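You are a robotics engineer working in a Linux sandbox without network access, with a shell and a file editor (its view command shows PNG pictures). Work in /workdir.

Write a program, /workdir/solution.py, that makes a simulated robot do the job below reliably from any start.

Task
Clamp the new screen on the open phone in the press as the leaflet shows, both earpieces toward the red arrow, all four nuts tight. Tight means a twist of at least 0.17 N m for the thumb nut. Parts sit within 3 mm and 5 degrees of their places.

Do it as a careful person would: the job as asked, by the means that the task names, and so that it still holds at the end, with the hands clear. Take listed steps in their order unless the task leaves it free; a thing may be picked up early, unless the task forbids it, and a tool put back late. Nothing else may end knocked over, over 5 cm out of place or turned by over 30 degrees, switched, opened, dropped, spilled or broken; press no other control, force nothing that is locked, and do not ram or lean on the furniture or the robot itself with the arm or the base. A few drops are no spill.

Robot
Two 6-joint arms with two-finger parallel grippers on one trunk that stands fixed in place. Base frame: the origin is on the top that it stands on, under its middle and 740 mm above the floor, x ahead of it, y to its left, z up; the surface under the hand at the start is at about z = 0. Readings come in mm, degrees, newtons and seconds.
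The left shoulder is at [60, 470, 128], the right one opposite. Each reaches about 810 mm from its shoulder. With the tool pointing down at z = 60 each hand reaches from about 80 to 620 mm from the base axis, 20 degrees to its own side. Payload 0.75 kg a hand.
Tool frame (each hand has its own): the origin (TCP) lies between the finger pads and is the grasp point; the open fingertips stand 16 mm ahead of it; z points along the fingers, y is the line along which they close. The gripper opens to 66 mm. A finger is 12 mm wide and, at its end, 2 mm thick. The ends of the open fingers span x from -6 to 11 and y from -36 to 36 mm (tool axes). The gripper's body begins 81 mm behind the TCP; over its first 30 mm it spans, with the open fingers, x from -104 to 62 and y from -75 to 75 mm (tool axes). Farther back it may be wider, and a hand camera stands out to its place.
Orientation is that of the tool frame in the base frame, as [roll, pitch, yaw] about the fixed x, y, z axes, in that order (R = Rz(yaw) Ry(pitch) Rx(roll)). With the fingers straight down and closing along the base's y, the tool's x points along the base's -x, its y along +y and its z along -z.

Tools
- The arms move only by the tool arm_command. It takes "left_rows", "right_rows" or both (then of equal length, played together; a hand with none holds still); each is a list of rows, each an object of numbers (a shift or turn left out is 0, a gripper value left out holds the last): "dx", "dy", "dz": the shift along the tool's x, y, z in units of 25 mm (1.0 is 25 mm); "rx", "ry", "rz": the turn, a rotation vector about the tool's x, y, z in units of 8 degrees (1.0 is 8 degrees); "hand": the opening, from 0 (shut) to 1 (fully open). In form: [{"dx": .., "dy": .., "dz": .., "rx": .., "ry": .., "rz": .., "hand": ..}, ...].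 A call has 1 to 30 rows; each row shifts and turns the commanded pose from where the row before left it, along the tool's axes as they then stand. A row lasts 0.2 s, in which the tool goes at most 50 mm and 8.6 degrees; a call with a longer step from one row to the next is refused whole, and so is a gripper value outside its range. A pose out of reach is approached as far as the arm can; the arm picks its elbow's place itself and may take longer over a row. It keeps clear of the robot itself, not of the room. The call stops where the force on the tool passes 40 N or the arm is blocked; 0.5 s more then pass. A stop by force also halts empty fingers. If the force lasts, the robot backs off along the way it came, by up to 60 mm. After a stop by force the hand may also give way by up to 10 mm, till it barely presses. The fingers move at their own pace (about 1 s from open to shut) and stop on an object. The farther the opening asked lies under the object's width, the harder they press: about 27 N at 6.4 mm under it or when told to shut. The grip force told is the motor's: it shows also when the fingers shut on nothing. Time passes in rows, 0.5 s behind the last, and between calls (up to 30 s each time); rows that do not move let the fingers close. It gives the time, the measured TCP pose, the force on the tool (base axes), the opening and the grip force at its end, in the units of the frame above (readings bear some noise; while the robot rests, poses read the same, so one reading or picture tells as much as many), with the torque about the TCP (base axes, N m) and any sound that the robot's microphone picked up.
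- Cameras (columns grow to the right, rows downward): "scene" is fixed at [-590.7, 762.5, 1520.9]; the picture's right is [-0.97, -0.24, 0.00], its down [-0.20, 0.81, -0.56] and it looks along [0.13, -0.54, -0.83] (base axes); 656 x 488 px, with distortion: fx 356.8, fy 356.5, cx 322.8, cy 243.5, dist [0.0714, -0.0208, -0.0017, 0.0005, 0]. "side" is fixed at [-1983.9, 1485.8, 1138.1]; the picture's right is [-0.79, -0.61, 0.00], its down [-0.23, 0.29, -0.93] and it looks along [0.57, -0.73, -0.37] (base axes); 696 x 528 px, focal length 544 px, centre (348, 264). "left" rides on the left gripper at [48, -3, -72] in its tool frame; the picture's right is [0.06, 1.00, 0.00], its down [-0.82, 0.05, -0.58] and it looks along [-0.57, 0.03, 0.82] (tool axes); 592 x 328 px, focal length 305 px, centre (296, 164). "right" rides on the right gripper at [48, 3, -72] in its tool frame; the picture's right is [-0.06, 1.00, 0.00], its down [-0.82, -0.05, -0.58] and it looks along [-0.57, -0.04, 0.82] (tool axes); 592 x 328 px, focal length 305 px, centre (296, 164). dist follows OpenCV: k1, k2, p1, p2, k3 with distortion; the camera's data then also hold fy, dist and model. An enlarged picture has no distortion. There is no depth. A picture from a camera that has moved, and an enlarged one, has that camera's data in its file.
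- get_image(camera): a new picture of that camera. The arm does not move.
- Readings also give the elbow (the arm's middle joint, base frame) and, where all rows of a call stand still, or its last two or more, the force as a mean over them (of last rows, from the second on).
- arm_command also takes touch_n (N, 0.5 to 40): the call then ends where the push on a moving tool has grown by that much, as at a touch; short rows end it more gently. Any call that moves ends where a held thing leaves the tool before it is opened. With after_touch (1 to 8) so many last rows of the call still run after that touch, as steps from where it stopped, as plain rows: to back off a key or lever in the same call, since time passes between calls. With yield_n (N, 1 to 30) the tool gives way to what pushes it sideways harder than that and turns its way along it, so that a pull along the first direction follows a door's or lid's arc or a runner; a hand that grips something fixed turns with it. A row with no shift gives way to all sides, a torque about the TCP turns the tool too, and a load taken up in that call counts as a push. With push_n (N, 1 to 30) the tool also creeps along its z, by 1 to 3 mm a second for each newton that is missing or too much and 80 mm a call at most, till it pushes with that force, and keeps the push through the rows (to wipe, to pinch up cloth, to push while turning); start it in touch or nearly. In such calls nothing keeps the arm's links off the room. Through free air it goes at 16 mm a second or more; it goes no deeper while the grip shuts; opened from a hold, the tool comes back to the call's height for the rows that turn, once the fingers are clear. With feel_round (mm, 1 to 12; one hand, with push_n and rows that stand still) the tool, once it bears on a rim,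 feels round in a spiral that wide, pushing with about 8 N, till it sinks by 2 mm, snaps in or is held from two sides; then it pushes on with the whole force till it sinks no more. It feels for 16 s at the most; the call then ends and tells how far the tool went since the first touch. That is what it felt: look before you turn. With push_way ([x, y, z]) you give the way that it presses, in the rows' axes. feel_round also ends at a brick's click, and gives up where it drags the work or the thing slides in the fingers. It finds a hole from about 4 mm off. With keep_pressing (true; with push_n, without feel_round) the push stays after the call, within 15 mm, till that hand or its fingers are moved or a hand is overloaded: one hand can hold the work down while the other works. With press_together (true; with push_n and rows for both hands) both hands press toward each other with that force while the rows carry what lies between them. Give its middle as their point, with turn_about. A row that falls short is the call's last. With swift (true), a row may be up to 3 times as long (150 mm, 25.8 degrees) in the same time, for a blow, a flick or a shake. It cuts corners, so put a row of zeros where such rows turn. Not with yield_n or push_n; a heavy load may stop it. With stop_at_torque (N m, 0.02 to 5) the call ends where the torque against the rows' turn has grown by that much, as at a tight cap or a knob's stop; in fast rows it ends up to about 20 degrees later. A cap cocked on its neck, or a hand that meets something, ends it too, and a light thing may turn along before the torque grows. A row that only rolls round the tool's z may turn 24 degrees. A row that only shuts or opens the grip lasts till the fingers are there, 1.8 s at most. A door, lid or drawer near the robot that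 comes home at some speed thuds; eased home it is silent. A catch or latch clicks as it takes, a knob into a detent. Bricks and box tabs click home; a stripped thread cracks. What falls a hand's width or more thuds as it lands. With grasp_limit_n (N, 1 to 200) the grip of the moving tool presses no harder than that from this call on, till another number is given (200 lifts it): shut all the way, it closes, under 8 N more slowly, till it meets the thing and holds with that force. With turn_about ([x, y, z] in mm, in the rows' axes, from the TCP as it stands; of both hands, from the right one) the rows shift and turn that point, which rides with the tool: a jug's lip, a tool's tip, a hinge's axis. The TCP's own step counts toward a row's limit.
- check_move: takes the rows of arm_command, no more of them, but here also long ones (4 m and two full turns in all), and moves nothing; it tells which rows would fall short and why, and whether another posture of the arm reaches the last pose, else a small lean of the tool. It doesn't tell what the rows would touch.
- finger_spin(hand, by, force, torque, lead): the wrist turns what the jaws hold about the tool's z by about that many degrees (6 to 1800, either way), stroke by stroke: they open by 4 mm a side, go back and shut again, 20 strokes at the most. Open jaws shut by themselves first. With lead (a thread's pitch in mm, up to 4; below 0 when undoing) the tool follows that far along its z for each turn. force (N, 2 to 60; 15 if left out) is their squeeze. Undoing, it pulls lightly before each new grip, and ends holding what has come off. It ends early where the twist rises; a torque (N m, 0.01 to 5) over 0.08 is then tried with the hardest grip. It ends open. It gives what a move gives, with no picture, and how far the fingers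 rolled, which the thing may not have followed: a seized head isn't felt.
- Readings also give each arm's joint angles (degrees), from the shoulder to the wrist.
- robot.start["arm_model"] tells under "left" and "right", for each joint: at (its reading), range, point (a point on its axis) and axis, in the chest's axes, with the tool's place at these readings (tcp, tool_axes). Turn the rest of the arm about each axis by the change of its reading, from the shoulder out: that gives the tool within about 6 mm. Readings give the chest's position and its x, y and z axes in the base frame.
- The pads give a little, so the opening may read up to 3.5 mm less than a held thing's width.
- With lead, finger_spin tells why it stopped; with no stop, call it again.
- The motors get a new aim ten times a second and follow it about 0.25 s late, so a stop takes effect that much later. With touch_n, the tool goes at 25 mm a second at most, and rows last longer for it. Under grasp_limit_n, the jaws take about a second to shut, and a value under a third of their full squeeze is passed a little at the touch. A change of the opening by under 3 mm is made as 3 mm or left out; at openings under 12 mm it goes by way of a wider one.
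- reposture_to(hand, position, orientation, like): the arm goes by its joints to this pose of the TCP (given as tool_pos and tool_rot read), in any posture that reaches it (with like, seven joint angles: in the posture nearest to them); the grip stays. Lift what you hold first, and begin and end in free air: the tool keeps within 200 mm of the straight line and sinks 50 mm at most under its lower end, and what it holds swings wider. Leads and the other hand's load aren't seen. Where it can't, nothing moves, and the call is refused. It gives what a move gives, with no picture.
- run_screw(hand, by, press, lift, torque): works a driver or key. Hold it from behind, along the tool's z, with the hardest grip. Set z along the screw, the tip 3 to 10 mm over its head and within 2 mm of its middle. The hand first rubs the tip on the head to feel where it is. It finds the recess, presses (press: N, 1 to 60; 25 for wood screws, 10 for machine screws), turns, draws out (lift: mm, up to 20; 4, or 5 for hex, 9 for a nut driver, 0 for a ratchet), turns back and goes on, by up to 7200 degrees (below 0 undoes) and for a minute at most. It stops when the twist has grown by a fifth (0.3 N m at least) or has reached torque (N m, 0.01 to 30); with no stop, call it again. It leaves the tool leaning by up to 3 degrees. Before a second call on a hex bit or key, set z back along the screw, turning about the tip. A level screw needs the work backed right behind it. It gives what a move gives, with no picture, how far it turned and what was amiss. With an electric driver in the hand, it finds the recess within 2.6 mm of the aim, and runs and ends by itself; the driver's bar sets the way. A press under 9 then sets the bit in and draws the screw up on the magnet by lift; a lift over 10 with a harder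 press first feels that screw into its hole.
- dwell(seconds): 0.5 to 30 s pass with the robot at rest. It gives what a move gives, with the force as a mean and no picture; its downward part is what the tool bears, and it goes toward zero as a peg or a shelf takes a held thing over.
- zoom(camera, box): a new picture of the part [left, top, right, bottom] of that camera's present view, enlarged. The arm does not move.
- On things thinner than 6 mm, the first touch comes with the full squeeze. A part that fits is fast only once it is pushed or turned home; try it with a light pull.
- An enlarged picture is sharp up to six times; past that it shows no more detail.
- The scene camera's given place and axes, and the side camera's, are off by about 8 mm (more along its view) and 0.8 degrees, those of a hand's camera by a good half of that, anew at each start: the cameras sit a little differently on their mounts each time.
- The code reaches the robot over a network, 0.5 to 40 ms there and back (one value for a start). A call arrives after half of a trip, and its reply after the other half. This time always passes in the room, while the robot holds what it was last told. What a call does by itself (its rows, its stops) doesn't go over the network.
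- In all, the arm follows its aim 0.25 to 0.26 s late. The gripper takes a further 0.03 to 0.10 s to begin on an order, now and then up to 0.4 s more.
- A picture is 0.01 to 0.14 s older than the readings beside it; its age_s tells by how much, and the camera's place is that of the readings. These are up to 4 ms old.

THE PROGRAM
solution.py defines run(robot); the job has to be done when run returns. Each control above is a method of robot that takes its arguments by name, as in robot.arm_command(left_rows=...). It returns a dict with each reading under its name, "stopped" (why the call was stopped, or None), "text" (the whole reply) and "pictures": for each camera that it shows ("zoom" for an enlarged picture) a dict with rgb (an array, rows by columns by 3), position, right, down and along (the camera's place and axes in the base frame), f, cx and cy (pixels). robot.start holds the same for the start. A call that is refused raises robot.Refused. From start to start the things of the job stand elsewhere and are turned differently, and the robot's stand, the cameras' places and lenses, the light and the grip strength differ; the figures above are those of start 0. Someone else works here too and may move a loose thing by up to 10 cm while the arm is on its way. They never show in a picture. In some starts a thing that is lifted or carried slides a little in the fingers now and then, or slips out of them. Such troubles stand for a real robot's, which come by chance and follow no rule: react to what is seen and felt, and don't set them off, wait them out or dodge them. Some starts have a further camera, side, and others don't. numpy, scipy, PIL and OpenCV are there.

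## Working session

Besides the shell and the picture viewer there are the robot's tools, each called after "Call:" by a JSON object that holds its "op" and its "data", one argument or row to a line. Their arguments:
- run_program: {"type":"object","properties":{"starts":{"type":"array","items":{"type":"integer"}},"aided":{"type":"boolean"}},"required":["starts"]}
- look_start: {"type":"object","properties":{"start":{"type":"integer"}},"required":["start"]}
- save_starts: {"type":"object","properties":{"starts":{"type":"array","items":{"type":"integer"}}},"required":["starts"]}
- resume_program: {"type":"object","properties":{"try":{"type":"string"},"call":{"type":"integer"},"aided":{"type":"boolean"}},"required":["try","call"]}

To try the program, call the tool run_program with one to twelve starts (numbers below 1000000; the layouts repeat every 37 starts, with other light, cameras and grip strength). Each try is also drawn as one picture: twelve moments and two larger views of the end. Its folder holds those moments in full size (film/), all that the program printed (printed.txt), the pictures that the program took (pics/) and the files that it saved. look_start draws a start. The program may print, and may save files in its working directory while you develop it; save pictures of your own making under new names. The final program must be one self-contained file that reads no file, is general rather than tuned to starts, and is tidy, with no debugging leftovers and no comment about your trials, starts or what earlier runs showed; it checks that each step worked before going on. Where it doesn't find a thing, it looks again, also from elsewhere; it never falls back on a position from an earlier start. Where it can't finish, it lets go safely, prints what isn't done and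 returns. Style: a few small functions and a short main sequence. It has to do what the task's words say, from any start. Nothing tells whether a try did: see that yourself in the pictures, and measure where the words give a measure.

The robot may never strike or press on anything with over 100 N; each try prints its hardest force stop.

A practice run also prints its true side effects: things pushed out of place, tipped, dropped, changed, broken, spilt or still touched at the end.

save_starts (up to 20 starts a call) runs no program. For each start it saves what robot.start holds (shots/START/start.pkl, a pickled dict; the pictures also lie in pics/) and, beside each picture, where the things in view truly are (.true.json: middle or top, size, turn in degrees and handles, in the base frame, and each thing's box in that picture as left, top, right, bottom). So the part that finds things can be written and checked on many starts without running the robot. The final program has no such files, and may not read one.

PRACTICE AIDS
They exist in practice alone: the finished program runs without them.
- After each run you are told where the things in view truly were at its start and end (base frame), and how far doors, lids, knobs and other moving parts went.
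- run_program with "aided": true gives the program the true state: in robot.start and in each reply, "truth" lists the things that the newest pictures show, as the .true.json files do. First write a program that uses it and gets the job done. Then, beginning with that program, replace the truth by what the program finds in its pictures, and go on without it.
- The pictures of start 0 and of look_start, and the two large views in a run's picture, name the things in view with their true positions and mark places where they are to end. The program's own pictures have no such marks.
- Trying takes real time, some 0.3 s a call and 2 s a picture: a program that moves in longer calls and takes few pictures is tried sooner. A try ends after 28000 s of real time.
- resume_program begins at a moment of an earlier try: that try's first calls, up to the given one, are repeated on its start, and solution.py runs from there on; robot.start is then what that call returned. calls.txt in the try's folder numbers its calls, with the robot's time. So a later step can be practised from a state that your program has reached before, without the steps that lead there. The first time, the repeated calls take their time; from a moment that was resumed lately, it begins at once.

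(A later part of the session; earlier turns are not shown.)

View /workdir/runs/027_start16/film.png

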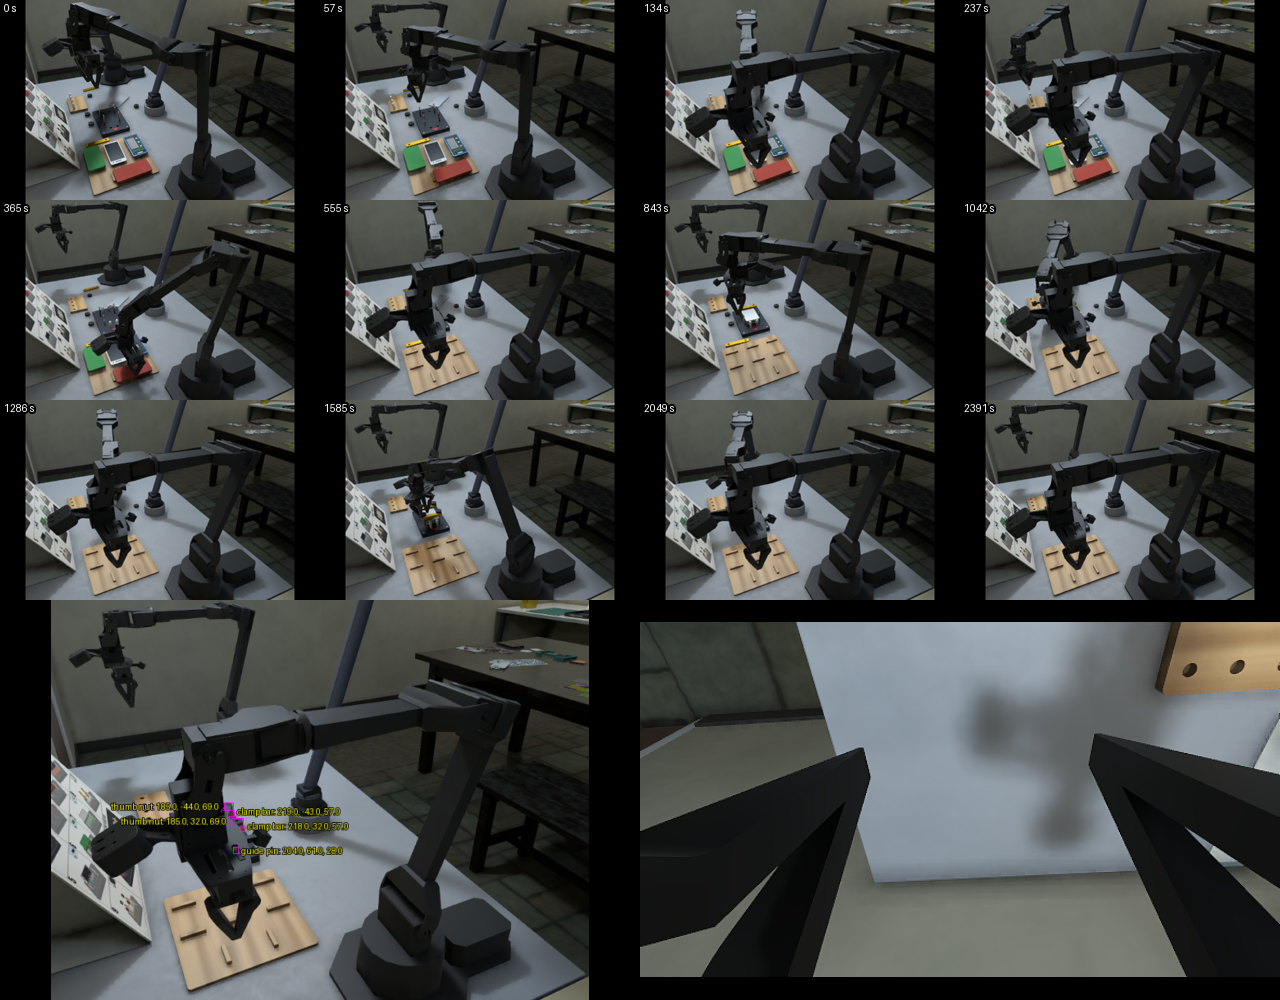

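```bash
cd /workdir/dev; wc -l src/*.py; cat build.sh; cat src/80_job.py
```

```text
  122 src/10_geometry.py
   18 src/11_debug.py
   71 src/15_shapes.py
   73 src/16_parts.py
  147 src/20_edges.py
  235 src/30_arm.py
   79 src/40_calibrate.py
   89 src/50_world.py
   51 src/55_search.py
  157 src/60_bench.py
   99 src/65_stock.py
   80 src/66_survey.py
  193 src/70_handling.py
  125 src/75_nuts.py
  138 src/80_job.py
 1677 total
#!/bin/bash
# usage: build.sh [experiment.py]
cd /workdir/dev; cat src/*.py $1 > ../solution.py; python3 -m py_compile ../solution.py && wc -l ../solution.py


# ---------------------------------------------------------------- the job

def assembly(press, studs):
    """The leaflet's steps: each kind of part with its places and its gates (see lower_into)."""
    steps, height = [(PIN, [press @ flat(*at, PIN_HEIGHT) for at in HOLES], [12])], 0
    for kind in (BED, PHONE, SCREEN, PAD, PLATE):
        steps.append((kind, [press @ flat(z=height + kind.size[2])], [STUD_HEIGHT - height, PIN_HEIGHT - height]))
        height += kind.size[2]
    steps.append((BAR, [press @ flat(x, 0, height + BAR.size[2], 90) for x, _ in STUDS[::2]], [STUD_HEIGHT - height]))
    steps.append((NUT, [stud @ flat(z=NUT_SET) for stud in studs], [NUT.size[2] - NUT_SET]))
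    return steps


def sits_at(thing, place):
    """Whether a thing is seen to sit in a place; if so, it counts as seated there."""
    kind = thing.kind
    errors = [twist(inv(place @ turn) @ thing.pose) for turn in kind.turns]
    x, y, z, *tilt, yaw = min(errors, key=lambda error: abs(error[5]))
    log('  sits', kind.name, np.round([x, y, z, *tilt, yaw], 1))
    if kind in (PIN, NUT):
        thing.seated = np.hypot(x, y) < 3 and -9 < z < 3 and norm(tilt) < 7
    else:
        thing.seated = np.hypot(x, y) < 4 and abs(z) < 3.2 and norm([*tilt, yaw]) < 2.8
    if thing.seated:
        thing.pose = on_axis(place, thing.pose) if kind is NUT else place
    return thing.seated


def make_way(bench, thing):
    """Move what keeps a thing from being carried to its place: what lies on it, itself, or its neighbours."""
    others = riders(bench, thing) or [thing] + neighbours(bench, thing, 25)
    if not (any(put_aside(bench, other) for other in others) or push_out(bench, others[0])):
        raise Trouble('the %s cannot be gripped' % others[0].kind.name)


def install(bench, kind, places, gates):
    """Do the next thing toward filling these places; True once they are all filled."""
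    free = np.array([place for place in places if bench.vacant(place, kind)])
    if not len(free):
        return True
    things = sorted(bench.loose(kind), key=lambda thing: (lean_of(thing.pose) > 15, apart(thing.pose, bench.press)))
    if not things:
        raise Trouble('a %s is not to be seen' % kind.name)
    plan = functools.partial(bench.plan, targets=free, lift=gates[0] + 3.5, upright=kind is NUT)
    moves = ((thing, plan(thing, arms=bench.arms)) for thing in things if not riders(bench, thing))
    thing, move = next((pair for pair in moves if pair[1]), (things[0], None))
    if not move:
        return make_way(bench, thing)
    arm = move.arm
    log('PICK', kind.name, arm.side, arm.reply['clock'])
    view = look_over(bench, arm, thing, thing.pose @ move.grip)
    if sits_at(thing, min(free, key=lambda place: apart(place, thing.pose))) or riders(bench, thing):
        return False
    move = plan(thing, arms=[arm])
    if not move:
        return False
    log('  grip', twist(move.grip @ DOWN).round(), move.opening, arm.joints_for(thing.pose @ move.grip).round(), arm.joints_for(move.target @ move.grip).round())
    pick_up(bench, thing, move, view)
    lower_into(bench, arm, move.target, gates)
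    place = min(free, key=lambda place: apart(place, move.target))
    if kind is NUT:
        start_nut(bench, arm, place)
    else:
        let_go(arm)
        thing.pose = move.target
        if not (refit(bench, thing, [arm.close_up(thing.points(10))], 1.3, 1.5) and sits_at(thing, place)):
            raise Trouble('the %s does not sit in its place' % kind.name)
    log('DONE', kind.name, arm.reply['clock'])


def clamp(bench, *step):
    """Do the next thing toward four tight nuts; True once they are tight."""
    nuts = [thing for thing in bench.things if thing.kind is NUT and thing.seated]
    high = [nut for nut in nuts if height_of(bench, nut) > NUT_NEAR + 1]
    if high:
        return run_down(bench, high[0])
    return install(bench, *step) and tighten_nuts(bench, nuts)


def free_hands(bench):
    """Put back what a hand still holds, and take the hands clear."""
    for arm in bench.arms:
        arm.bias, arm.shift = np.zeros(6), np.zeros(3)
        thing, arm.load = arm.load, None
        arm.read(bench.robot.dwell(seconds=1))
        arm.sync()
        if thing and abs(arm.opening - thing.kind.size[1]) < 4.5:
            arm.load = thing
            with contextlib.suppress(Trouble):
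                lower_into(bench, arm, thing.pose, [10] if thing.kind is PIN and lean_of(thing.pose) < 15 else [])
        elif thing:
            thing.pose = arm.tool @ arm.hold
        if apart(arm.tool, arm.home) > 30 or arm.opening < 60:
            let_go(arm)
            bench.cross(arm, arm.home, FULL_OPENING)


def persist(bench, step, *details):
    """Repeat a step until it is done; after any trouble, free the hands and take stock anew."""
    troubles = []
    for _ in range(45):
        try:
            if troubles and troubles[-1]:
                free_hands(bench)
                if bench.press is not None:
                    take_stock(bench, look_around(bench))
                troubles.append(None)
            if step(bench, *details):
                return
        except Trouble as trouble:
            log('TROUBLE', trouble, max(arm.reply['clock'] for arm in bench.arms))
            troubles.append(trouble)
            if sum(map(bool, troubles)) > 7:
                raise
    raise Trouble('a step does not come to an end')


def run(robot):
    bench = Bench(robot)
    try:
        free_hands(bench)
        persist(bench, get_bearings)
        *stack, nuts = assembly(bench.press, bench.studs)
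        for step in stack:
            persist(bench, install, *step)
        persist(bench, clamp, *nuts)
        log('FINISHED')
    except Trouble as trouble:
        seated = [thing.kind for thing in bench.things if thing.seated]
        left = [kind.name for kind in PARTS if seated.count(kind) < kind.count]
        print('Not done: %s, as %s.' % (', '.join(left + ['tightening the nuts']), trouble))
    except Exception:
        import traceback; log(traceback.format_exc()); print(traceback.format_exc()[-600:])
    pickle.dump(dict(KEEP, start={k: (v if k != 'pictures' else {c: {x: y for x, y in p.items() if x != 'rgb'} for c, p in v.items()}) for k, v in robot.start.items()}, data=DATA, fixtures=names(bench.fixtures)), open('log.pkl', 'wb'))
    with contextlib.suppress(Trouble):
        free_hands(bench)
```

```bash
cd /workdir/dev; cat src/70_handling.py src/75_nuts.py
```

```text
# ---------------------------------------------------------------- taking things up and setting them down

PADS = flat(PAD_MIDDLE, 0, 10)  # a held thing pivots about this point of the tool
NUDGES = [(0, 0), (0, 0), (.8, 0), (-.8, 0), (0, .8), (0, -.8), (1.2, 1.2), (-1.2, -1.2)]


def refit(bench, thing, views, shift, tilt, others=()):
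    """Correct a thing's pose by these views; False if they do not show it there.  others: further guesses."""
    doubt = (shift, shift, shift, tilt, tilt, 10 if thing.kind is NUT else tilt)
    fit = examine(bench, thing, [thing.pose, *others], views, doubt)
    log('  refit', thing.kind.name, twist(inv(thing.pose) @ fit.pose).round(1), 'z', fit.pose[2, 3].round(1), 'lean', round(lean_of(fit.pose)), round(fit.match, 2), round(fit.worst, 2), int(fit.count))
    DATA.append(('refit', thing.kind.name, thing.pose, fit.pose, doubt, [pack(view) for view in views], names(views[0].blockers), fit.merit))
    rivals = [other for other in bench.things if other is not thing]
    least = .37 if thing.kind is NUT and apart(fit.pose, bench.press) < 140 else .55  # little contrast against the press
    if fit.merit > least and fit.worst > least - .13 and not overlaps(Thing(thing.kind, fit.pose), rivals, 4):
        thing.pose = fit.pose
    return thing.pose is fit.pose


def identify(bench, thing, view):
    """Find out just how a thing lies that is known only roughly; False if it is not there."""
    kind, middle = thing.kind, pose(thing.middle)
    if kind is not NUT:
        return refit(bench, thing, [view], 4, 3) or refit(bench, thing, [view], 6, 10)
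    flipped = middle @ kind.lying(180)
    if refit(bench, thing, [view], 3.5, 3, [middle @ kind.lying(), flipped]) and thing_matches(thing, view):
        return True
    return refit(bench, thing, [view], 4, 12, [raised(middle, 4) @ kind.lying(roll, yaw)
                                               for roll in (30, 60, 90, 120, 150) for yaw in range(0, 360, 30)])


def thing_matches(thing, view):
    return Fit(thing.kind.shape, thing.pose, [view], [.1] * 6, [2], False).match > .78


def look_over(bench, arm, thing, tool):
    """Look closely at a thing and its neighbours, from near a pose of the tool; returns the view."""
    vantages = bench.vantages(arm, thing.middle)
    if not len(vantages):
        raise Trouble('the %s cannot be looked at' % thing.kind.name)
    nearness = abs(arm.joints_for(vantages) - arm.joints_for(tool)) @ [1, 1, 1, 1, 1, .5]
    for vantage_point in vantages[np.argsort(nearness)[[0, min(5, len(vantages) - 1)]]]:
        view = view_from(bench, arm, vantage_point, thing)
        if identify(bench, thing, view):
            for other in bench.things:
                if other is not thing and not other.seated and other.kind is NUT and thing.distance(other.middle) < 35:
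                    identify(bench, other, view)
            if thing.kind is NUT and 45 < lean_of(thing.pose) < 135:
                find_collar(bench, arm, thing, view, vantages)
            return view
    bench.ghosts.append(thing)
    raise Trouble('the %s is not where it was' % thing.kind.name)


def view_from(bench, arm, tool, thing):
    bench.travel(arm, tool, FULL_OPENING)
    return arm.close_up(thing.points(30))


def find_collar(bench, arm, nut, view, vantages):
    """Settle which end of a nut on its side has the collar, by looking at it from both ends."""
    sides = ((vantages @ arm.mount)[:, :3, 3] - nut.middle) @ nut.pose[:3, 2]
    views = [view_from(bench, arm, vantages[index], nut) for index in (sides.argmin(), sides.argmax())]
    refit(bench, nut, views + [view], 2, 4, [nut.pose @ pose((0, 0, -NUT_HEAD_HEIGHT), (180, 0, 0))])


def check_grip(arm, kind):
    if not -4.5 < arm.opening - kind.size[1] < 2.5:
        raise Trouble('the fingers do not hold the %s' % kind.name)


def refit_hold(bench, arm, slide):
    """Correct where the load sits in the fingers, in which it may have slid that far; returns how far it has pivoted."""
    kind, shape = arm.load.kind, arm.load.kind.shape
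    check_grip(arm, kind)
    if kind in (BED, PAD):
        shape = slab_shape(RED if kind is BED else GREEN, arm.opening + .4)
    held = Thing(kind, arm.tool @ arm.hold)
    view = arm.close_up(held.points(6))
    block([view], held, bench.obstacles(), 20)
    for wide in (1, 3):
        doubt = np.array([slide * wide, .6, 1.5 * wide, 1, 5 * wide, 8 if kind is NUT else 1.5])
        fit = Fit(placed(shape, inv(PADS) @ arm.hold), view.tool @ PADS, [view], doubt)
        change = inv(view.tool @ PADS) @ fit.pose
        log('  hold', twist(change).round(1), round(fit.match, 2), int(fit.count), 'opening', arm.opening)
        DATA.append(('hold', kind.name, held.pose, fit.pose @ inv(PADS) @ arm.hold, None, [pack(view)], names(view.blockers), fit.merit))
        if fit.match > .6 and fit.count > 13:
            arm.hold = PADS @ change @ inv(PADS) @ arm.hold
            return twist(change)[4]
    return 0


def pick_up(bench, thing, move, view):
    arm, kind = move.arm, thing.kind
    bench.travel(arm, arm.leaned(raised(thing.pose @ move.grip, 32)), move.opening)
    near = arm.close_up(thing.points(8))
    if not (refit(bench, thing, [view, near], 1.5, 1.5) or refit(bench, thing, [near], 1.5, 1)):
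        raise Trouble('the %s is no longer where it was' % kind.name)
    tool = thing.pose @ move.grip
    arm.hover(raised(tool, min(thing.points()[:, 2].max() - apply(tool, TIP * UP)[2] + 4, 24)), .9)
    if not arm.sink(tool, 9):
        raise Trouble('the fingers do not get down beside the %s' % kind.name)
    arm.set_fingers(0)
    log('  shut', arm.opening, arm.tool[:3, 3] - tool[:3, 3], arm.reply[arm.side + '_finger_force'])
    check_grip(arm, kind)
    slip = twist(inv(arm.tool) @ tool) * [1, 0, 1, 0, 1, 0]
    arm.load, arm.hold = thing, pose(slip[:3], slip[3:]) @ inv(move.grip)
    arm.rise(15)


def lower_into(bench, arm, target, gates=()):
    """Bring the load down to its place.  gates: how high above that its underside enters something narrow."""
    kind, top, between_pins = arm.load.kind, max([*gates, 2]), len(gates) > 1
    foot = -kind.size[2] * UP
    bench.travel(arm, arm.leaned(raised(target @ inv(arm.hold), top + 13)))
    for nudge in NUDGES:
        refit_hold(bench, arm, 2.5)
        goal = pose(arm.shift * between_pins + [*nudge, 0]) @ target @ inv(arm.hold)
        if not arm.reaches(goal, WORK_ELBOW - 8):
            break
        arm.hover(raised(goal, top + 3.5), .45 if gates else 1.5, apply(arm.hold, foot))
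        for gate in gates:
            sunk, pivot = arm.sink(raised(goal, max(gate - 5, 0))), refit_hold(bench, arm, .8)
            log('  gate', gate, sunk, apply(inv(target) @ arm.tool @ arm.hold, foot) - foot, arm.shift)
            if not sunk or abs(pivot) > 3:
                break
        else:
            arm.sink(raised(goal, -2))
            if arm.tool[2, 3] < goal[2, 3] + 3.5 or not gates:
                return
        if between_pins and abs(pivot) > 3 and gate != top:
            arm.shift = arm.shift - np.sign(pivot) * .7 * unit(arm.tool[:3, 0] * [1, 1, 0])
        arm.rise(goal[2, 3] + top + 9 - arm.tool[2, 3])
    raise Trouble('the %s does not go into its place' % kind.name)


def let_go(arm):
    """Open the fingers and draw the hand clear."""
    if arm.load:
        arm.load.pose, arm.load = arm.tool @ arm.hold, None
    arm.set_fingers(arm.opening + 10)
    arm.glide(arm.leaned(raised(arm.tool, 14), WORK_ELBOW), 3)
    arm.glide(arm.leaned(raised(arm.tool, 38)), 15, FULL_OPENING)


def put_aside(bench, thing):
    """Move a thing to a free place, where it is easy to take; False if it cannot be gripped."""
    move = bench.plan_aside(thing, bench.arms)
    if not move:
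        return False
    log('ASIDE', thing.kind.name, move.arm.side, thing.middle.round(), round(lean_of(thing.pose)), move.arm.reply['clock'])
    view = look_over(bench, move.arm, thing, thing.pose @ move.grip)
    move = bench.plan_aside(thing, [move.arm])
    if move and not riders(bench, thing):
        log('  grip', twist(move.grip @ DOWN).round(), move.opening, 'to', twist(move.target).round())
        pick_up(bench, thing, move, view)
        lower_into(bench, move.arm, move.target)
        let_go(move.arm)
    return True


def push_out(bench, thing):
    """Push a thing that the fingers cannot get round out into the open; False if they find no room for that."""
    arm = bench.nearest(thing.pose)
    push = bench.plan_push(thing, arm)
    if push:
        look_over(bench, arm, thing, push[0])
        push = bench.plan_push(thing, arm)
    if not push:
        return False
    tool, shift = push
    log('PUSH', thing.kind.name, thing.middle.round(), twist(tool @ DOWN).round(), shift.round(), arm.reply['clock'])
    bench.travel(arm, raised(tool, 32), 0)
    arm.hover(raised(tool, 16), 1.5)
    if arm.sink(tool, 9):
        arm.glide(pose(shift) @ tool, 4)
    let_go(arm)
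    take_stock(bench, look_around(bench))
    return True


def neighbours(bench, thing, within):
    """The loose things near a thing, nearest first."""
    gaps = {other: thing.distance(other.points()).min() for other in bench.things
            if other is not thing and not other.seated}
    return sorted((other for other in gaps if gaps[other] < within), key=gaps.get)


def riders(bench, thing):
    """The things that lie on a thing or lean on it."""
    return [other for other in neighbours(bench, thing, 3.5) if apply(inv(thing.pose), other.middle)[2] > 1 and other.middle[2] > thing.middle[2] + 3]


# ---------------------------------------------------------------- turning the nuts
# The pose of a nut on its stud is reckoned from its turns, with x along a pair of the flats that the fingers hold.

THREAD_PITCH, NUT_OPENING, ACROSS_FLATS = 1, 42, 22.2
FLATS = np.array([flat(yaw=yaw) for yaw in range(0, 360, 45)])
NUT_SET, NUT_NEAR, NUT_HOME = 11.4, 6.4, 5.4  # a nut's top above its stud's: set on, just clear of the bar, and tight
ROUND_TURN, WIND_UP = 90, 6  # how far a nut is turned at a time under load, and how far the fingers give
SNUG, STALL = .13, .5  # N m: the rise in twist that ends a fast stroke, and the reading that ends a slow one
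HAND_STIFFNESS = .045  # N m per degree


def stud_of(bench, nut):
    return min(bench.studs, key=lambda stud: apart(stud, nut.pose))


def height_of(bench, nut):
    return nut.pose[2, 3] - stud_of(bench, nut)[2, 3]


def roll_range(bench, arm, nut):
    """Between which angles the last joint can roll, from where it is, with the hand above a nut."""
    low, high = arm.links.limits[:, 5] + [14, -10]
    q, points, tall = arm.joints_for(raised(arm.tool, nut.pose[2, 3] + 6 - arm.tool[2, 3])), hand_points(NUT_OPENING), bench.tall()
    blocked = [roll for roll in np.arange(low, high, 10) if clearance(apply(arm.tool_at(np.r_[q[:5], roll]), points), tall) < 5]
    return (max([low] + [roll + 10 for roll in blocked if roll < q[5]]),
            min([high] + [roll - 10 for roll in blocked if roll >= q[5]]))


def turn_nut(bench, arm, nut, degrees, **limits):
    """False if the twist stopped the turn."""
    before = arm.q[5]
    free = arm.roll(degrees, **limits)
    turned = arm.q[5] - before
    nut.pose = nut.pose @ flat(z=-min(THREAD_PITCH * turned / 360, height_of(bench, nut) - NUT_HOME), yaw=-turned)
    if limits: log('   turn %.0f' % turned, free, 'q6 %.0f' % arm.q[5], 'tq', arm.reply[arm.side + '_ft_torque'][2], 'op', arm.opening, (inv(nut.pose) @ arm.tool @ flat(z=6.4))[:3, 3].round(1), arm.reply[arm.side + '_contact_force'], arm.reply['clock'])
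    return free


def regrip(arm, nut, low):
    """Open the fingers, roll them back as far as low and shut them on two flats of the nut."""
    for _ in range(4):
        tools = nut.pose @ FLATS @ grip_of(NUT, 0, NUT.bite)
        rolls = arm.joints_for(tools)[:, 5]
        first = np.where(rolls > low, rolls, np.inf).argmin()
        if abs(arm.opening - NUT_OPENING) > 3:
            arm.set_fingers(NUT_OPENING)
        arm.roll(rolls[first] - arm.q[5])
        arm.hover(tools[first], 1.1)
        arm.set_fingers(0)
        log('  regrip', arm.opening, 'q6 %.0f' % arm.q[5])
        nut.seated = abs(arm.opening - NUT.size[1]) < 4.5
        if not nut.seated:
            raise Trouble('the fingers do not find a nut on its stud')
        if arm.opening < ACROSS_FLATS + .8:
            return
        nut.pose = nut.pose @ flat(yaw=17)


def reach_for(bench, nut):
    """Take a hand above a nut on its stud; returns the arm and the angles between which it can roll."""
    move = bench.plan(nut, nut.pose[None], 4, bench.arms, True)
    if not move:
        raise Trouble('a nut is out of reach')
    log('SCREW', move.arm.side, nut.pose[:3, 3].round(1), move.arm.reply['clock'])
    bench.travel(move.arm, move.arm.leaned(raised(nut.pose @ move.grip, 20)), NUT_OPENING)
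    return move.arm, *roll_range(bench, move.arm, nut)


def check_nut(bench, arm, nut):
    """See that a nut is on its stud; False if not at the height reckoned, which is then corrected."""
    reckoned = nut.pose
    nut.seated = refit(bench, nut, [arm.close_up(nut.points(10))], 2, 1.5) and apart(nut.pose, reckoned) < 4
    if not nut.seated:
        raise Trouble('a nut is not on its stud')
    error = nut.pose[2, 3] - reckoned[2, 3]
    log('  nut', (nut.pose - reckoned)[:3, 3], 'reckoned %.2f' % (reckoned - stud_of(bench, nut))[2, 3])
    nut.pose = reckoned if abs(error) < 1.6 else raised(reckoned, error)
    return abs(error) < 1.6


def start_nut(bench, arm, place):
    """Turn the nut that the hand has set on a stud into the thread."""
    nut, arm.load = arm.load, None
    nut.pose, nut.seated = place @ flat(yaw=yaw_of(inv(place) @ arm.tool)), True
    turn_nut(bench, arm, nut, roll_range(bench, arm, nut)[1] - arm.q[5], stop_at_torque=SNUG)
    let_go(arm)
    check_nut(bench, arm, nut)


def run_down(bench, nut):
    """Spin a nut down to just above its bar."""
    arm, low, high = reach_for(bench, nut)
    while (left := (height_of(bench, nut) - NUT_NEAR) * 360 / THREAD_PITCH) > 15:
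        regrip(arm, nut, max(low, min(high - left - 45, -left / 2)))
        if not turn_nut(bench, arm, nut, min(left, high - arm.q[5]), stop_at_torque=SNUG):
            break
    let_go(arm)
    check_nut(bench, arm, nut)


def tighten(bench, nut):
    """Turn a nut on in small steps until it stalls, by ROUND_TURN at most; True if it did not give at all."""
    arm, low, high = reach_for(bench, nut)
    regrip(arm, nut, max(low, min(arm.q[5] - 25, high - ROUND_TURN - 45)))
    start, opening, torque, stalled = arm.q[5], arm.opening, 0, False
    trace = []
    while arm.q[5] < min(start + ROUND_TURN, high) - 4 and not stalled and len(trace) < 40:
        turn_nut(bench, arm, nut, np.clip((STALL + .08 - torque) / HAND_STIFFNESS, 2.5, 9))
        torque = arm.reply[arm.side + '_ft_torque'][2]
        stalled = torque > STALL or torque > STALL - .15 and arm.opening > opening + .6
        trace.append('%.0f:%.2f' % (arm.q[5] - start, torque))
    log('TQ', *trace, 'op', opening, arm.opening, stalled)
    firm = stalled and arm.q[5] - start < 2.5 * WIND_UP
    nut.pose = nut.pose @ flat(yaw=WIND_UP * stalled)
    let_go(arm)
    return firm and check_nut(bench, arm, nut)


def tighten_nuts(bench, nuts):
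    """One round of the nuts, crosswise, so that the stack stays level; True if none of them gave any more."""
    places = {nut: apply(inv(bench.press), nut.middle) for nut in nuts}
    order = sorted(nuts, key=lambda nut: (places[nut][0] * places[nut][1] > 0, places[nut][0] > 0))
    return all([tighten(bench, nut) for nut in order])
```

```bash
cd /workdir/dev; cat src/60_bench.py src/11_debug.py x7.py
```

```text
# ---------------------------------------------------------------- planning

CRUISE = 100  # nothing that travels hangs lower than this
PITCHES = (0, -8, 8, -16, 16, -24, 24, -32, 32, -45, 45, -55, 55)


Move = collections.namedtuple('Move', 'arm grip opening target')


def grip_of(kind, pitch, bite, shift=0):
    """The tool's pose in the frame of a thing that it grips."""
    middle = 0 if kind is NUT and not pitch else PAD_MIDDLE
    return flat(shift, 0, -kind.hold) @ DOWN @ pose(turn=(0, pitch, 0)) @ flat(-middle, 0, bite - TIP)


class Bench:
    """The arms and all that stands around them."""

    def __init__(self, robot):
        self.robot = robot
        self.arms = [Arm(robot, side) for side in ('right', 'left')]
        self.press, self.studs, self.things, self.surveys = None, [], [], 0
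        self.hints, self.ghosts = [], []  # where parts may stand, and finds that a close look did not bear out
        self.fixtures = [Thing(TABLE, flat()), post(0, 0, 52, 50), post(0, 0, 36, 100), post(0, 0, 26, 600)]
        for arm in self.arms:
            x, y, _ = arm.links.shoulder
            self.fixtures += [post(x, y, 109, 20), post(x, y, 67, 170)]
            arm.home = flat(x + 260, y, 230) @ DOWN

    def loose(self, kind):
        return [thing for thing in self.things if thing.kind is kind and not thing.seated]

    def missing(self, kind):
        return kind.count - sum(thing.kind is kind for thing in self.things)

    def nearest(self, frame):
        return min(self.arms, key=lambda arm: norm(arm.links.shoulder - frame[:3, 3]))

    def vacant(self, place, kind=NUT):
        return not any(thing.kind is kind and thing.seated and apart(thing.pose, place) < 5 for thing in self.things)

    def tall(self):
        return [thing for thing in self.obstacles() if thing.kind is not TABLE and thing.points()[:, 2].max() > CRUISE - 10]

    def obstacles(self, but=None):
        return [thing for thing in self.fixtures + self.things if thing is not but and not any(thing is arm.load for arm in self.arms)]

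    def strain(self, arm, tools):
        """How awkward poses are for an arm (infinite out of reach)."""
        q = arm.joints_for(tools)
        tilt = np.degrees(np.arccos(np.clip(-tools[..., 2, 2], -1, 1)))
        cost = tilt / 8 + abs(q[..., 5]) / 90 + np.maximum(60 - q[..., 2], 0) / 7
        return np.where(arm.reaches(tools, WORK_ELBOW) & (tilt < 60) & (abs(tools[..., 2, 1]) < .3), cost, np.inf)

    def best_pose(self, arm, tools, lift, opening, obstacles):
        """Cost and index of the best among poses that the hand comes down to from lift mm above."""
        costs = np.maximum(self.strain(arm, tools), self.strain(arm, raised(tools, lift)))
        points, best = hand_points(opening), (np.inf, 0)
        for index in np.argsort(costs):
            if costs[index] >= best[0]:
                break
            hand = apply(tools[index], points)
            if clearance(hand, obstacles) > .7 and arm.keeps_clear(tools[index]):
                best = min(best, (costs[index] + max(7 - clearance(hand + 6 * UP, obstacles), 0) / 2, index))
        return best

    def plan(self, thing, targets, lift, arms, upright=False):
        """The best move that carries a thing to one of these targets, or None.  upright: with the tool along its z."""
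        kind, obstacles, width, best = thing.kind, self.obstacles(thing), thing.kind.size[1], (np.inf, None)
        lean = max(lean_of(thing.pose), lean_of(targets[0]))
        pitches = [0] if upright else PITCHES if lean < 15 else sorted(range(-174, 181, 6), key=abs)
        shifts = (0, 12, -12, 24, -24) if kind.size[0] > 50 else [0]
        sets = [kind.turns] if len(kind.turns) > 1 else [kind.turns, kind.turns @ flat(yaw=180)]
        for shallow, gap, shift, pitch, arm, turns in itertools.product((0, 1.5, 3, 5, 8, 11), (6, 3.5), shifts, pitches, arms, sets):
            cost = abs(shift) / 5 + shallow / 3 + (6 - gap) / 3
            if cost + (abs(pitch) / 4 if lean < 15 else 0) >= best[0] or shallow > kind.bite + 2.5:
                continue
            grip, opening = grip_of(kind, pitch, kind.bite - shallow, shift), min(width + 2 * gap, FULL_OPENING)
            places = (targets[:, None] @ turns).reshape(-1, 4, 4)
            if cost + self.strain(arm, places @ grip).min() >= best[0]:
                continue
            take, i = self.best_pose(arm, thing.pose @ turns @ grip, min(lift, 15), opening, obstacles)
            if cost + take < best[0]:
                put, j = self.best_pose(arm, places @ grip, lift, width + 6, obstacles)
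                if cost + take + put < best[0]:
                    best = cost + take + put, Move(arm, turns[i] @ grip, opening, places[j] @ inv(turns[i]))
        return best[1]

    def plan_aside(self, thing, arms):
        """The best move that sets a thing down in a free place near the press, as upright as it can, or None."""
        kind, spots = thing.kind, lattice((110, -420, 10), (410, 300, 10), 20)[::2]
        room = np.min([other.distance(spots) for other in self.obstacles(thing) if other.kind is not TABLE], 0)
        spots = spots[(room > norm(kind.size[:2]) / 2 + 22) & (norm(spots - thing.middle, axis=1) > 35)] * [1, 1, 0]
        shoulder = self.nearest(next((stud for stud in self.studs if self.vacant(stud)), self.press) if kind is NUT else self.press).links.shoulder
        spots = spots[np.argsort(np.maximum(norm(spots - shoulder, axis=1), 500) + norm(spots - thing.middle, axis=1) / 4)]
        lean = lean_of(thing.pose)
        for roll, batch in itertools.product((90, 98) if lean > 115 else (0, 18) if lean > 60 else [0], np.array_split(spots[:80], 8)):
            stances = [kind.lying(roll, yaw) @ kind.turns[0] for yaw in range(0, 360 if roll else 180 if kind.size[0] > 50 else 1, 30)]
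            height = -Thing(kind, stances[0]).points()[:, 2].min()
            targets = [pose(spot + height * UP) @ stance for spot in batch for stance in stances]
            move = targets and self.plan(thing, np.array(targets), 15, arms)
            if move:
                return move

    def plan_push(self, thing, arm):
        """The pose of the shut fingers and the shift that best push a thing out into the open, or None."""
        kind, obstacles = thing.kind, self.obstacles()
        rim = lowered(oblong(*kind.size[:2], min(kind.radius, kind.size[1] / 2 - .1), 9), kind.size[2] - 5.5)
        places, ways = apply(thing.pose, rim[:, :3] + 12 * rim[:, 6:9]), -rim[:, 6:9] @ thing.pose[:3, :3].T * [1, 1, 0]
        rooms = np.min([other.distance(thing.middle + 45 * ways) for other in self.fixtures if other.kind is not TABLE], 0)
        levers = abs(np.cross(places - thing.middle, ways)[:, 2])
        tips = np.array([flat(yaw=yaw) @ DOWN @ pose(turn=(0, pitch, 0)) @ flat(-PAD_MIDDLE, 0, -TIP)
                         for yaw in range(0, 360, 20) for pitch in (0, -16, 16, -32, 32)])
        for index in np.argsort(levers / 5 - rooms):
            tools = pose(places[index]) @ tips
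            cost, best = self.best_pose(arm, tools, 15, 0, obstacles)
            if cost < np.inf:
                return tools[best], 55 * ways[index]

    # ------------------------------------------------------------ moving about

    def outline(self, arm, opening=None):
        """Points of the hand and its load, in the tool's frame."""
        points = hand_points(max(opening or 0, arm.opening))
        return np.vstack([points, Thing(arm.load.kind, arm.hold).points()]) if arm.load else points

    def travel(self, arm, goal, opening=None):
        """Go up, across and down to a pose; the other arm makes room first."""
        for other in self.arms:
            if other is not arm and apart(other.tool, other.home) > 30:
                self.cross(other, other.home)
        self.cross(arm, goal, opening)

    def cross(self, arm, goal, opening=None):
        points, tall = self.outline(arm, opening), self.tall()
        start, end = (arm.leaned(raised(tool, max(CRUISE - apply(tool, points)[:, 2].min(), 0))) for tool in (arm.tool, goal))
        if start[2, 3] > arm.tool[2, 3] + 3:
            arm.glide(start, 20)
        hubs = [pose(arm.links.shoulder * [1, .55, 0] + [190, 0, max(tool[2, 3], 160)] - tool[:3, 3]) @ tool for tool in (start, end)]
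        courses = [sum((arm.course(a, b) for a, b in zip(stops, stops[1:])), [])
                   for stops in ([start, end], [start, hubs[0], end], [start, hubs[1], end], [start, *hubs, end])]
        rooms = [min(clearance(apply(arm.tool_at(q), points), tall) for q in course) for course in courses[:1]]
        if rooms[0] < 15:
            rooms += [min(clearance(apply(arm.tool_at(q), points), tall) for q in course) - 3 for course in courses[1:]]
            log('   rooms', np.array(rooms))
        arrived = arm.follow(courses[np.argmax(rooms)], opening) and arm.glide(goal, 15)
        if not (arrived or arm.q[2] < TRAVEL_ELBOW + 10 and norm(arm.tool[:3, 3] - goal[:3, 3]) < 70 and arm.glide(goal, 10)):
            raise Trouble('the %s arm was stopped on its way' % arm.side)

    def vantages(self, arm, point, distance=190):
        cases = itertools.product(range(-150, 151, 30), (0, -15, 15, -30), (0,))
        tools = np.array([vantage(arm, point, bearing(arm, point) + yaw, pitch, roll, distance) for yaw, pitch, roll in cases])
        points, obstacles = self.outline(arm, FULL_OPENING), self.obstacles()
        return np.array([tool for tool in tools[arm.reaches(tools)]
                         if clearance(apply(tool, points), obstacles) > 10 and arm.keeps_clear(tool)])


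import pickle, time
_OUT = []
def log(*a):
    if not _OUT: _OUT.append(open('out.txt', 'w')); np.set_printoptions(precision=2, suppress=True, linewidth=220)
    print(*a, file=_OUT[0], flush=True)
def tail(reply): return ' | '.join(l for l in reply['text'].split('\n') if not l.startswith(('left_', 'right_', 'chest', 'clock')))[:500]
DATA = []
def pack(v): return dict(side=v.arm.side, q=v.q, opening=v.opening, rgb=v.rgb.round().astype(np.uint8), f=v.f, cx=v.centre[0], cy=v.centre[1])
KEEP = {}
def names(things): return [(o.kind.name, o.kind.size, o.kind.radius, o.pose) for o in things]

def odd(arm, reply):
    lines = [l for l in reply['text'].split('\n') if l.strip() and not l.startswith(('left_', 'right_', 'chest', 'clock')) and 'joints allow' not in l]
    if lines and not reply['stopped']: log('TEXT', ' | '.join(lines)[:200], reply['clock'])
    force = norm(reply[arm.side + '_contact_force'])
    if force > 30: log('FORCE %.0f' % force, arm.q.round(), reply['clock'])


def truth_now(b,arm): return b.robot.get_image(camera=arm.side).get('truth') or []
def tyaw(b,arm,at):
    t=min((t for t in truth_now(b,arm) if t['name']=='thumb nut'),key=lambda t:norm(np.array(t['centre'][:2])-at[:2,3]),default=None)
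    return (t['yaw'],t['centre'],t['tilt']) if t and norm(np.array(t['centre'][:2])-at[:2,3])<12 else (None,None,None)
def fix(b,arm,nut,tag=''):
    y,c,tilt=tyaw(b,arm,nut.pose)
    if y is None or getattr(nut,'yaw0',None) is None: return log('TOTAL',tag,'unknown',y,c)
    e=(nut.yaw0-nut.total-y+180)%360-180;nut.total+=e
    log('TOTAL',tag,'%.0f'%nut.total,'yaw',y,c,tilt,'corr %.0f'%e,'flats %.0f'%((yaw_of(nut.pose)-y)%45-22.5),'h %.2f'%height_of(b,nut),arm.reply['clock'])
LAST={}
_turn,_start,_down,_tighten,_reach,_persist=turn_nut,start_nut,run_down,tighten,reach_for,persist
def turn_nut(b,arm,nut,deg,**k):
    q=arm.q[5];r=_turn(b,arm,nut,deg,**k);nut.total=getattr(nut,'total',0)+arm.q[5]-q;return r
def start_nut(b,arm,place):
    nut=arm.load;nut.yaw0,c,_=tyaw(b,arm,place);nut.total=0;log('CATCH',nut.yaw0,c,arm.reply[arm.side+'_contact_force'])
    _start(b,arm,place);fix(b,arm,nut,'start')
def reach_for(b,nut):
    r=_reach(b,nut);LAST['arm']=r[0];return r
def run_down(b,nut): _down(b,nut);fix(b,LAST['arm'],nut,'down')
def tighten(b,nut): r=_tighten(b,nut);fix(b,LAST['arm'],nut,'tight');return r
def stepping(b,arm,nut,size,count,tag,stop=9):
    tq=[]
    for i in range(count):
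        turn_nut(b,arm,nut,size);tq.append(arm.reply[arm.side+'_ft_torque'][2])
        if abs(tq[-1])>stop:break
    log(tag,*tq,'op',arm.opening,'q6 %.0f'%arm.q[5])
def persist(b,step,*d):
    _persist(b,step,*d)
    if step is clamp:
        log('CLAMPED',[(t['name'],t['centre'],t['yaw'],t['tilt']) for t in truth_now(b,LAST['arm'])])
        for nut in [t for t in b.things if t.kind is NUT]:
            arm,low,high=reach_for(b,nut);regrip(arm,nut,max(low+50,min(arm.q[5],high-110)))
            stepping(b,arm,nut,-2,20,'UNDO');stepping(b,arm,nut,3,25,'FWD',.45);let_go(arm);fix(b,arm,nut,'probe')
```

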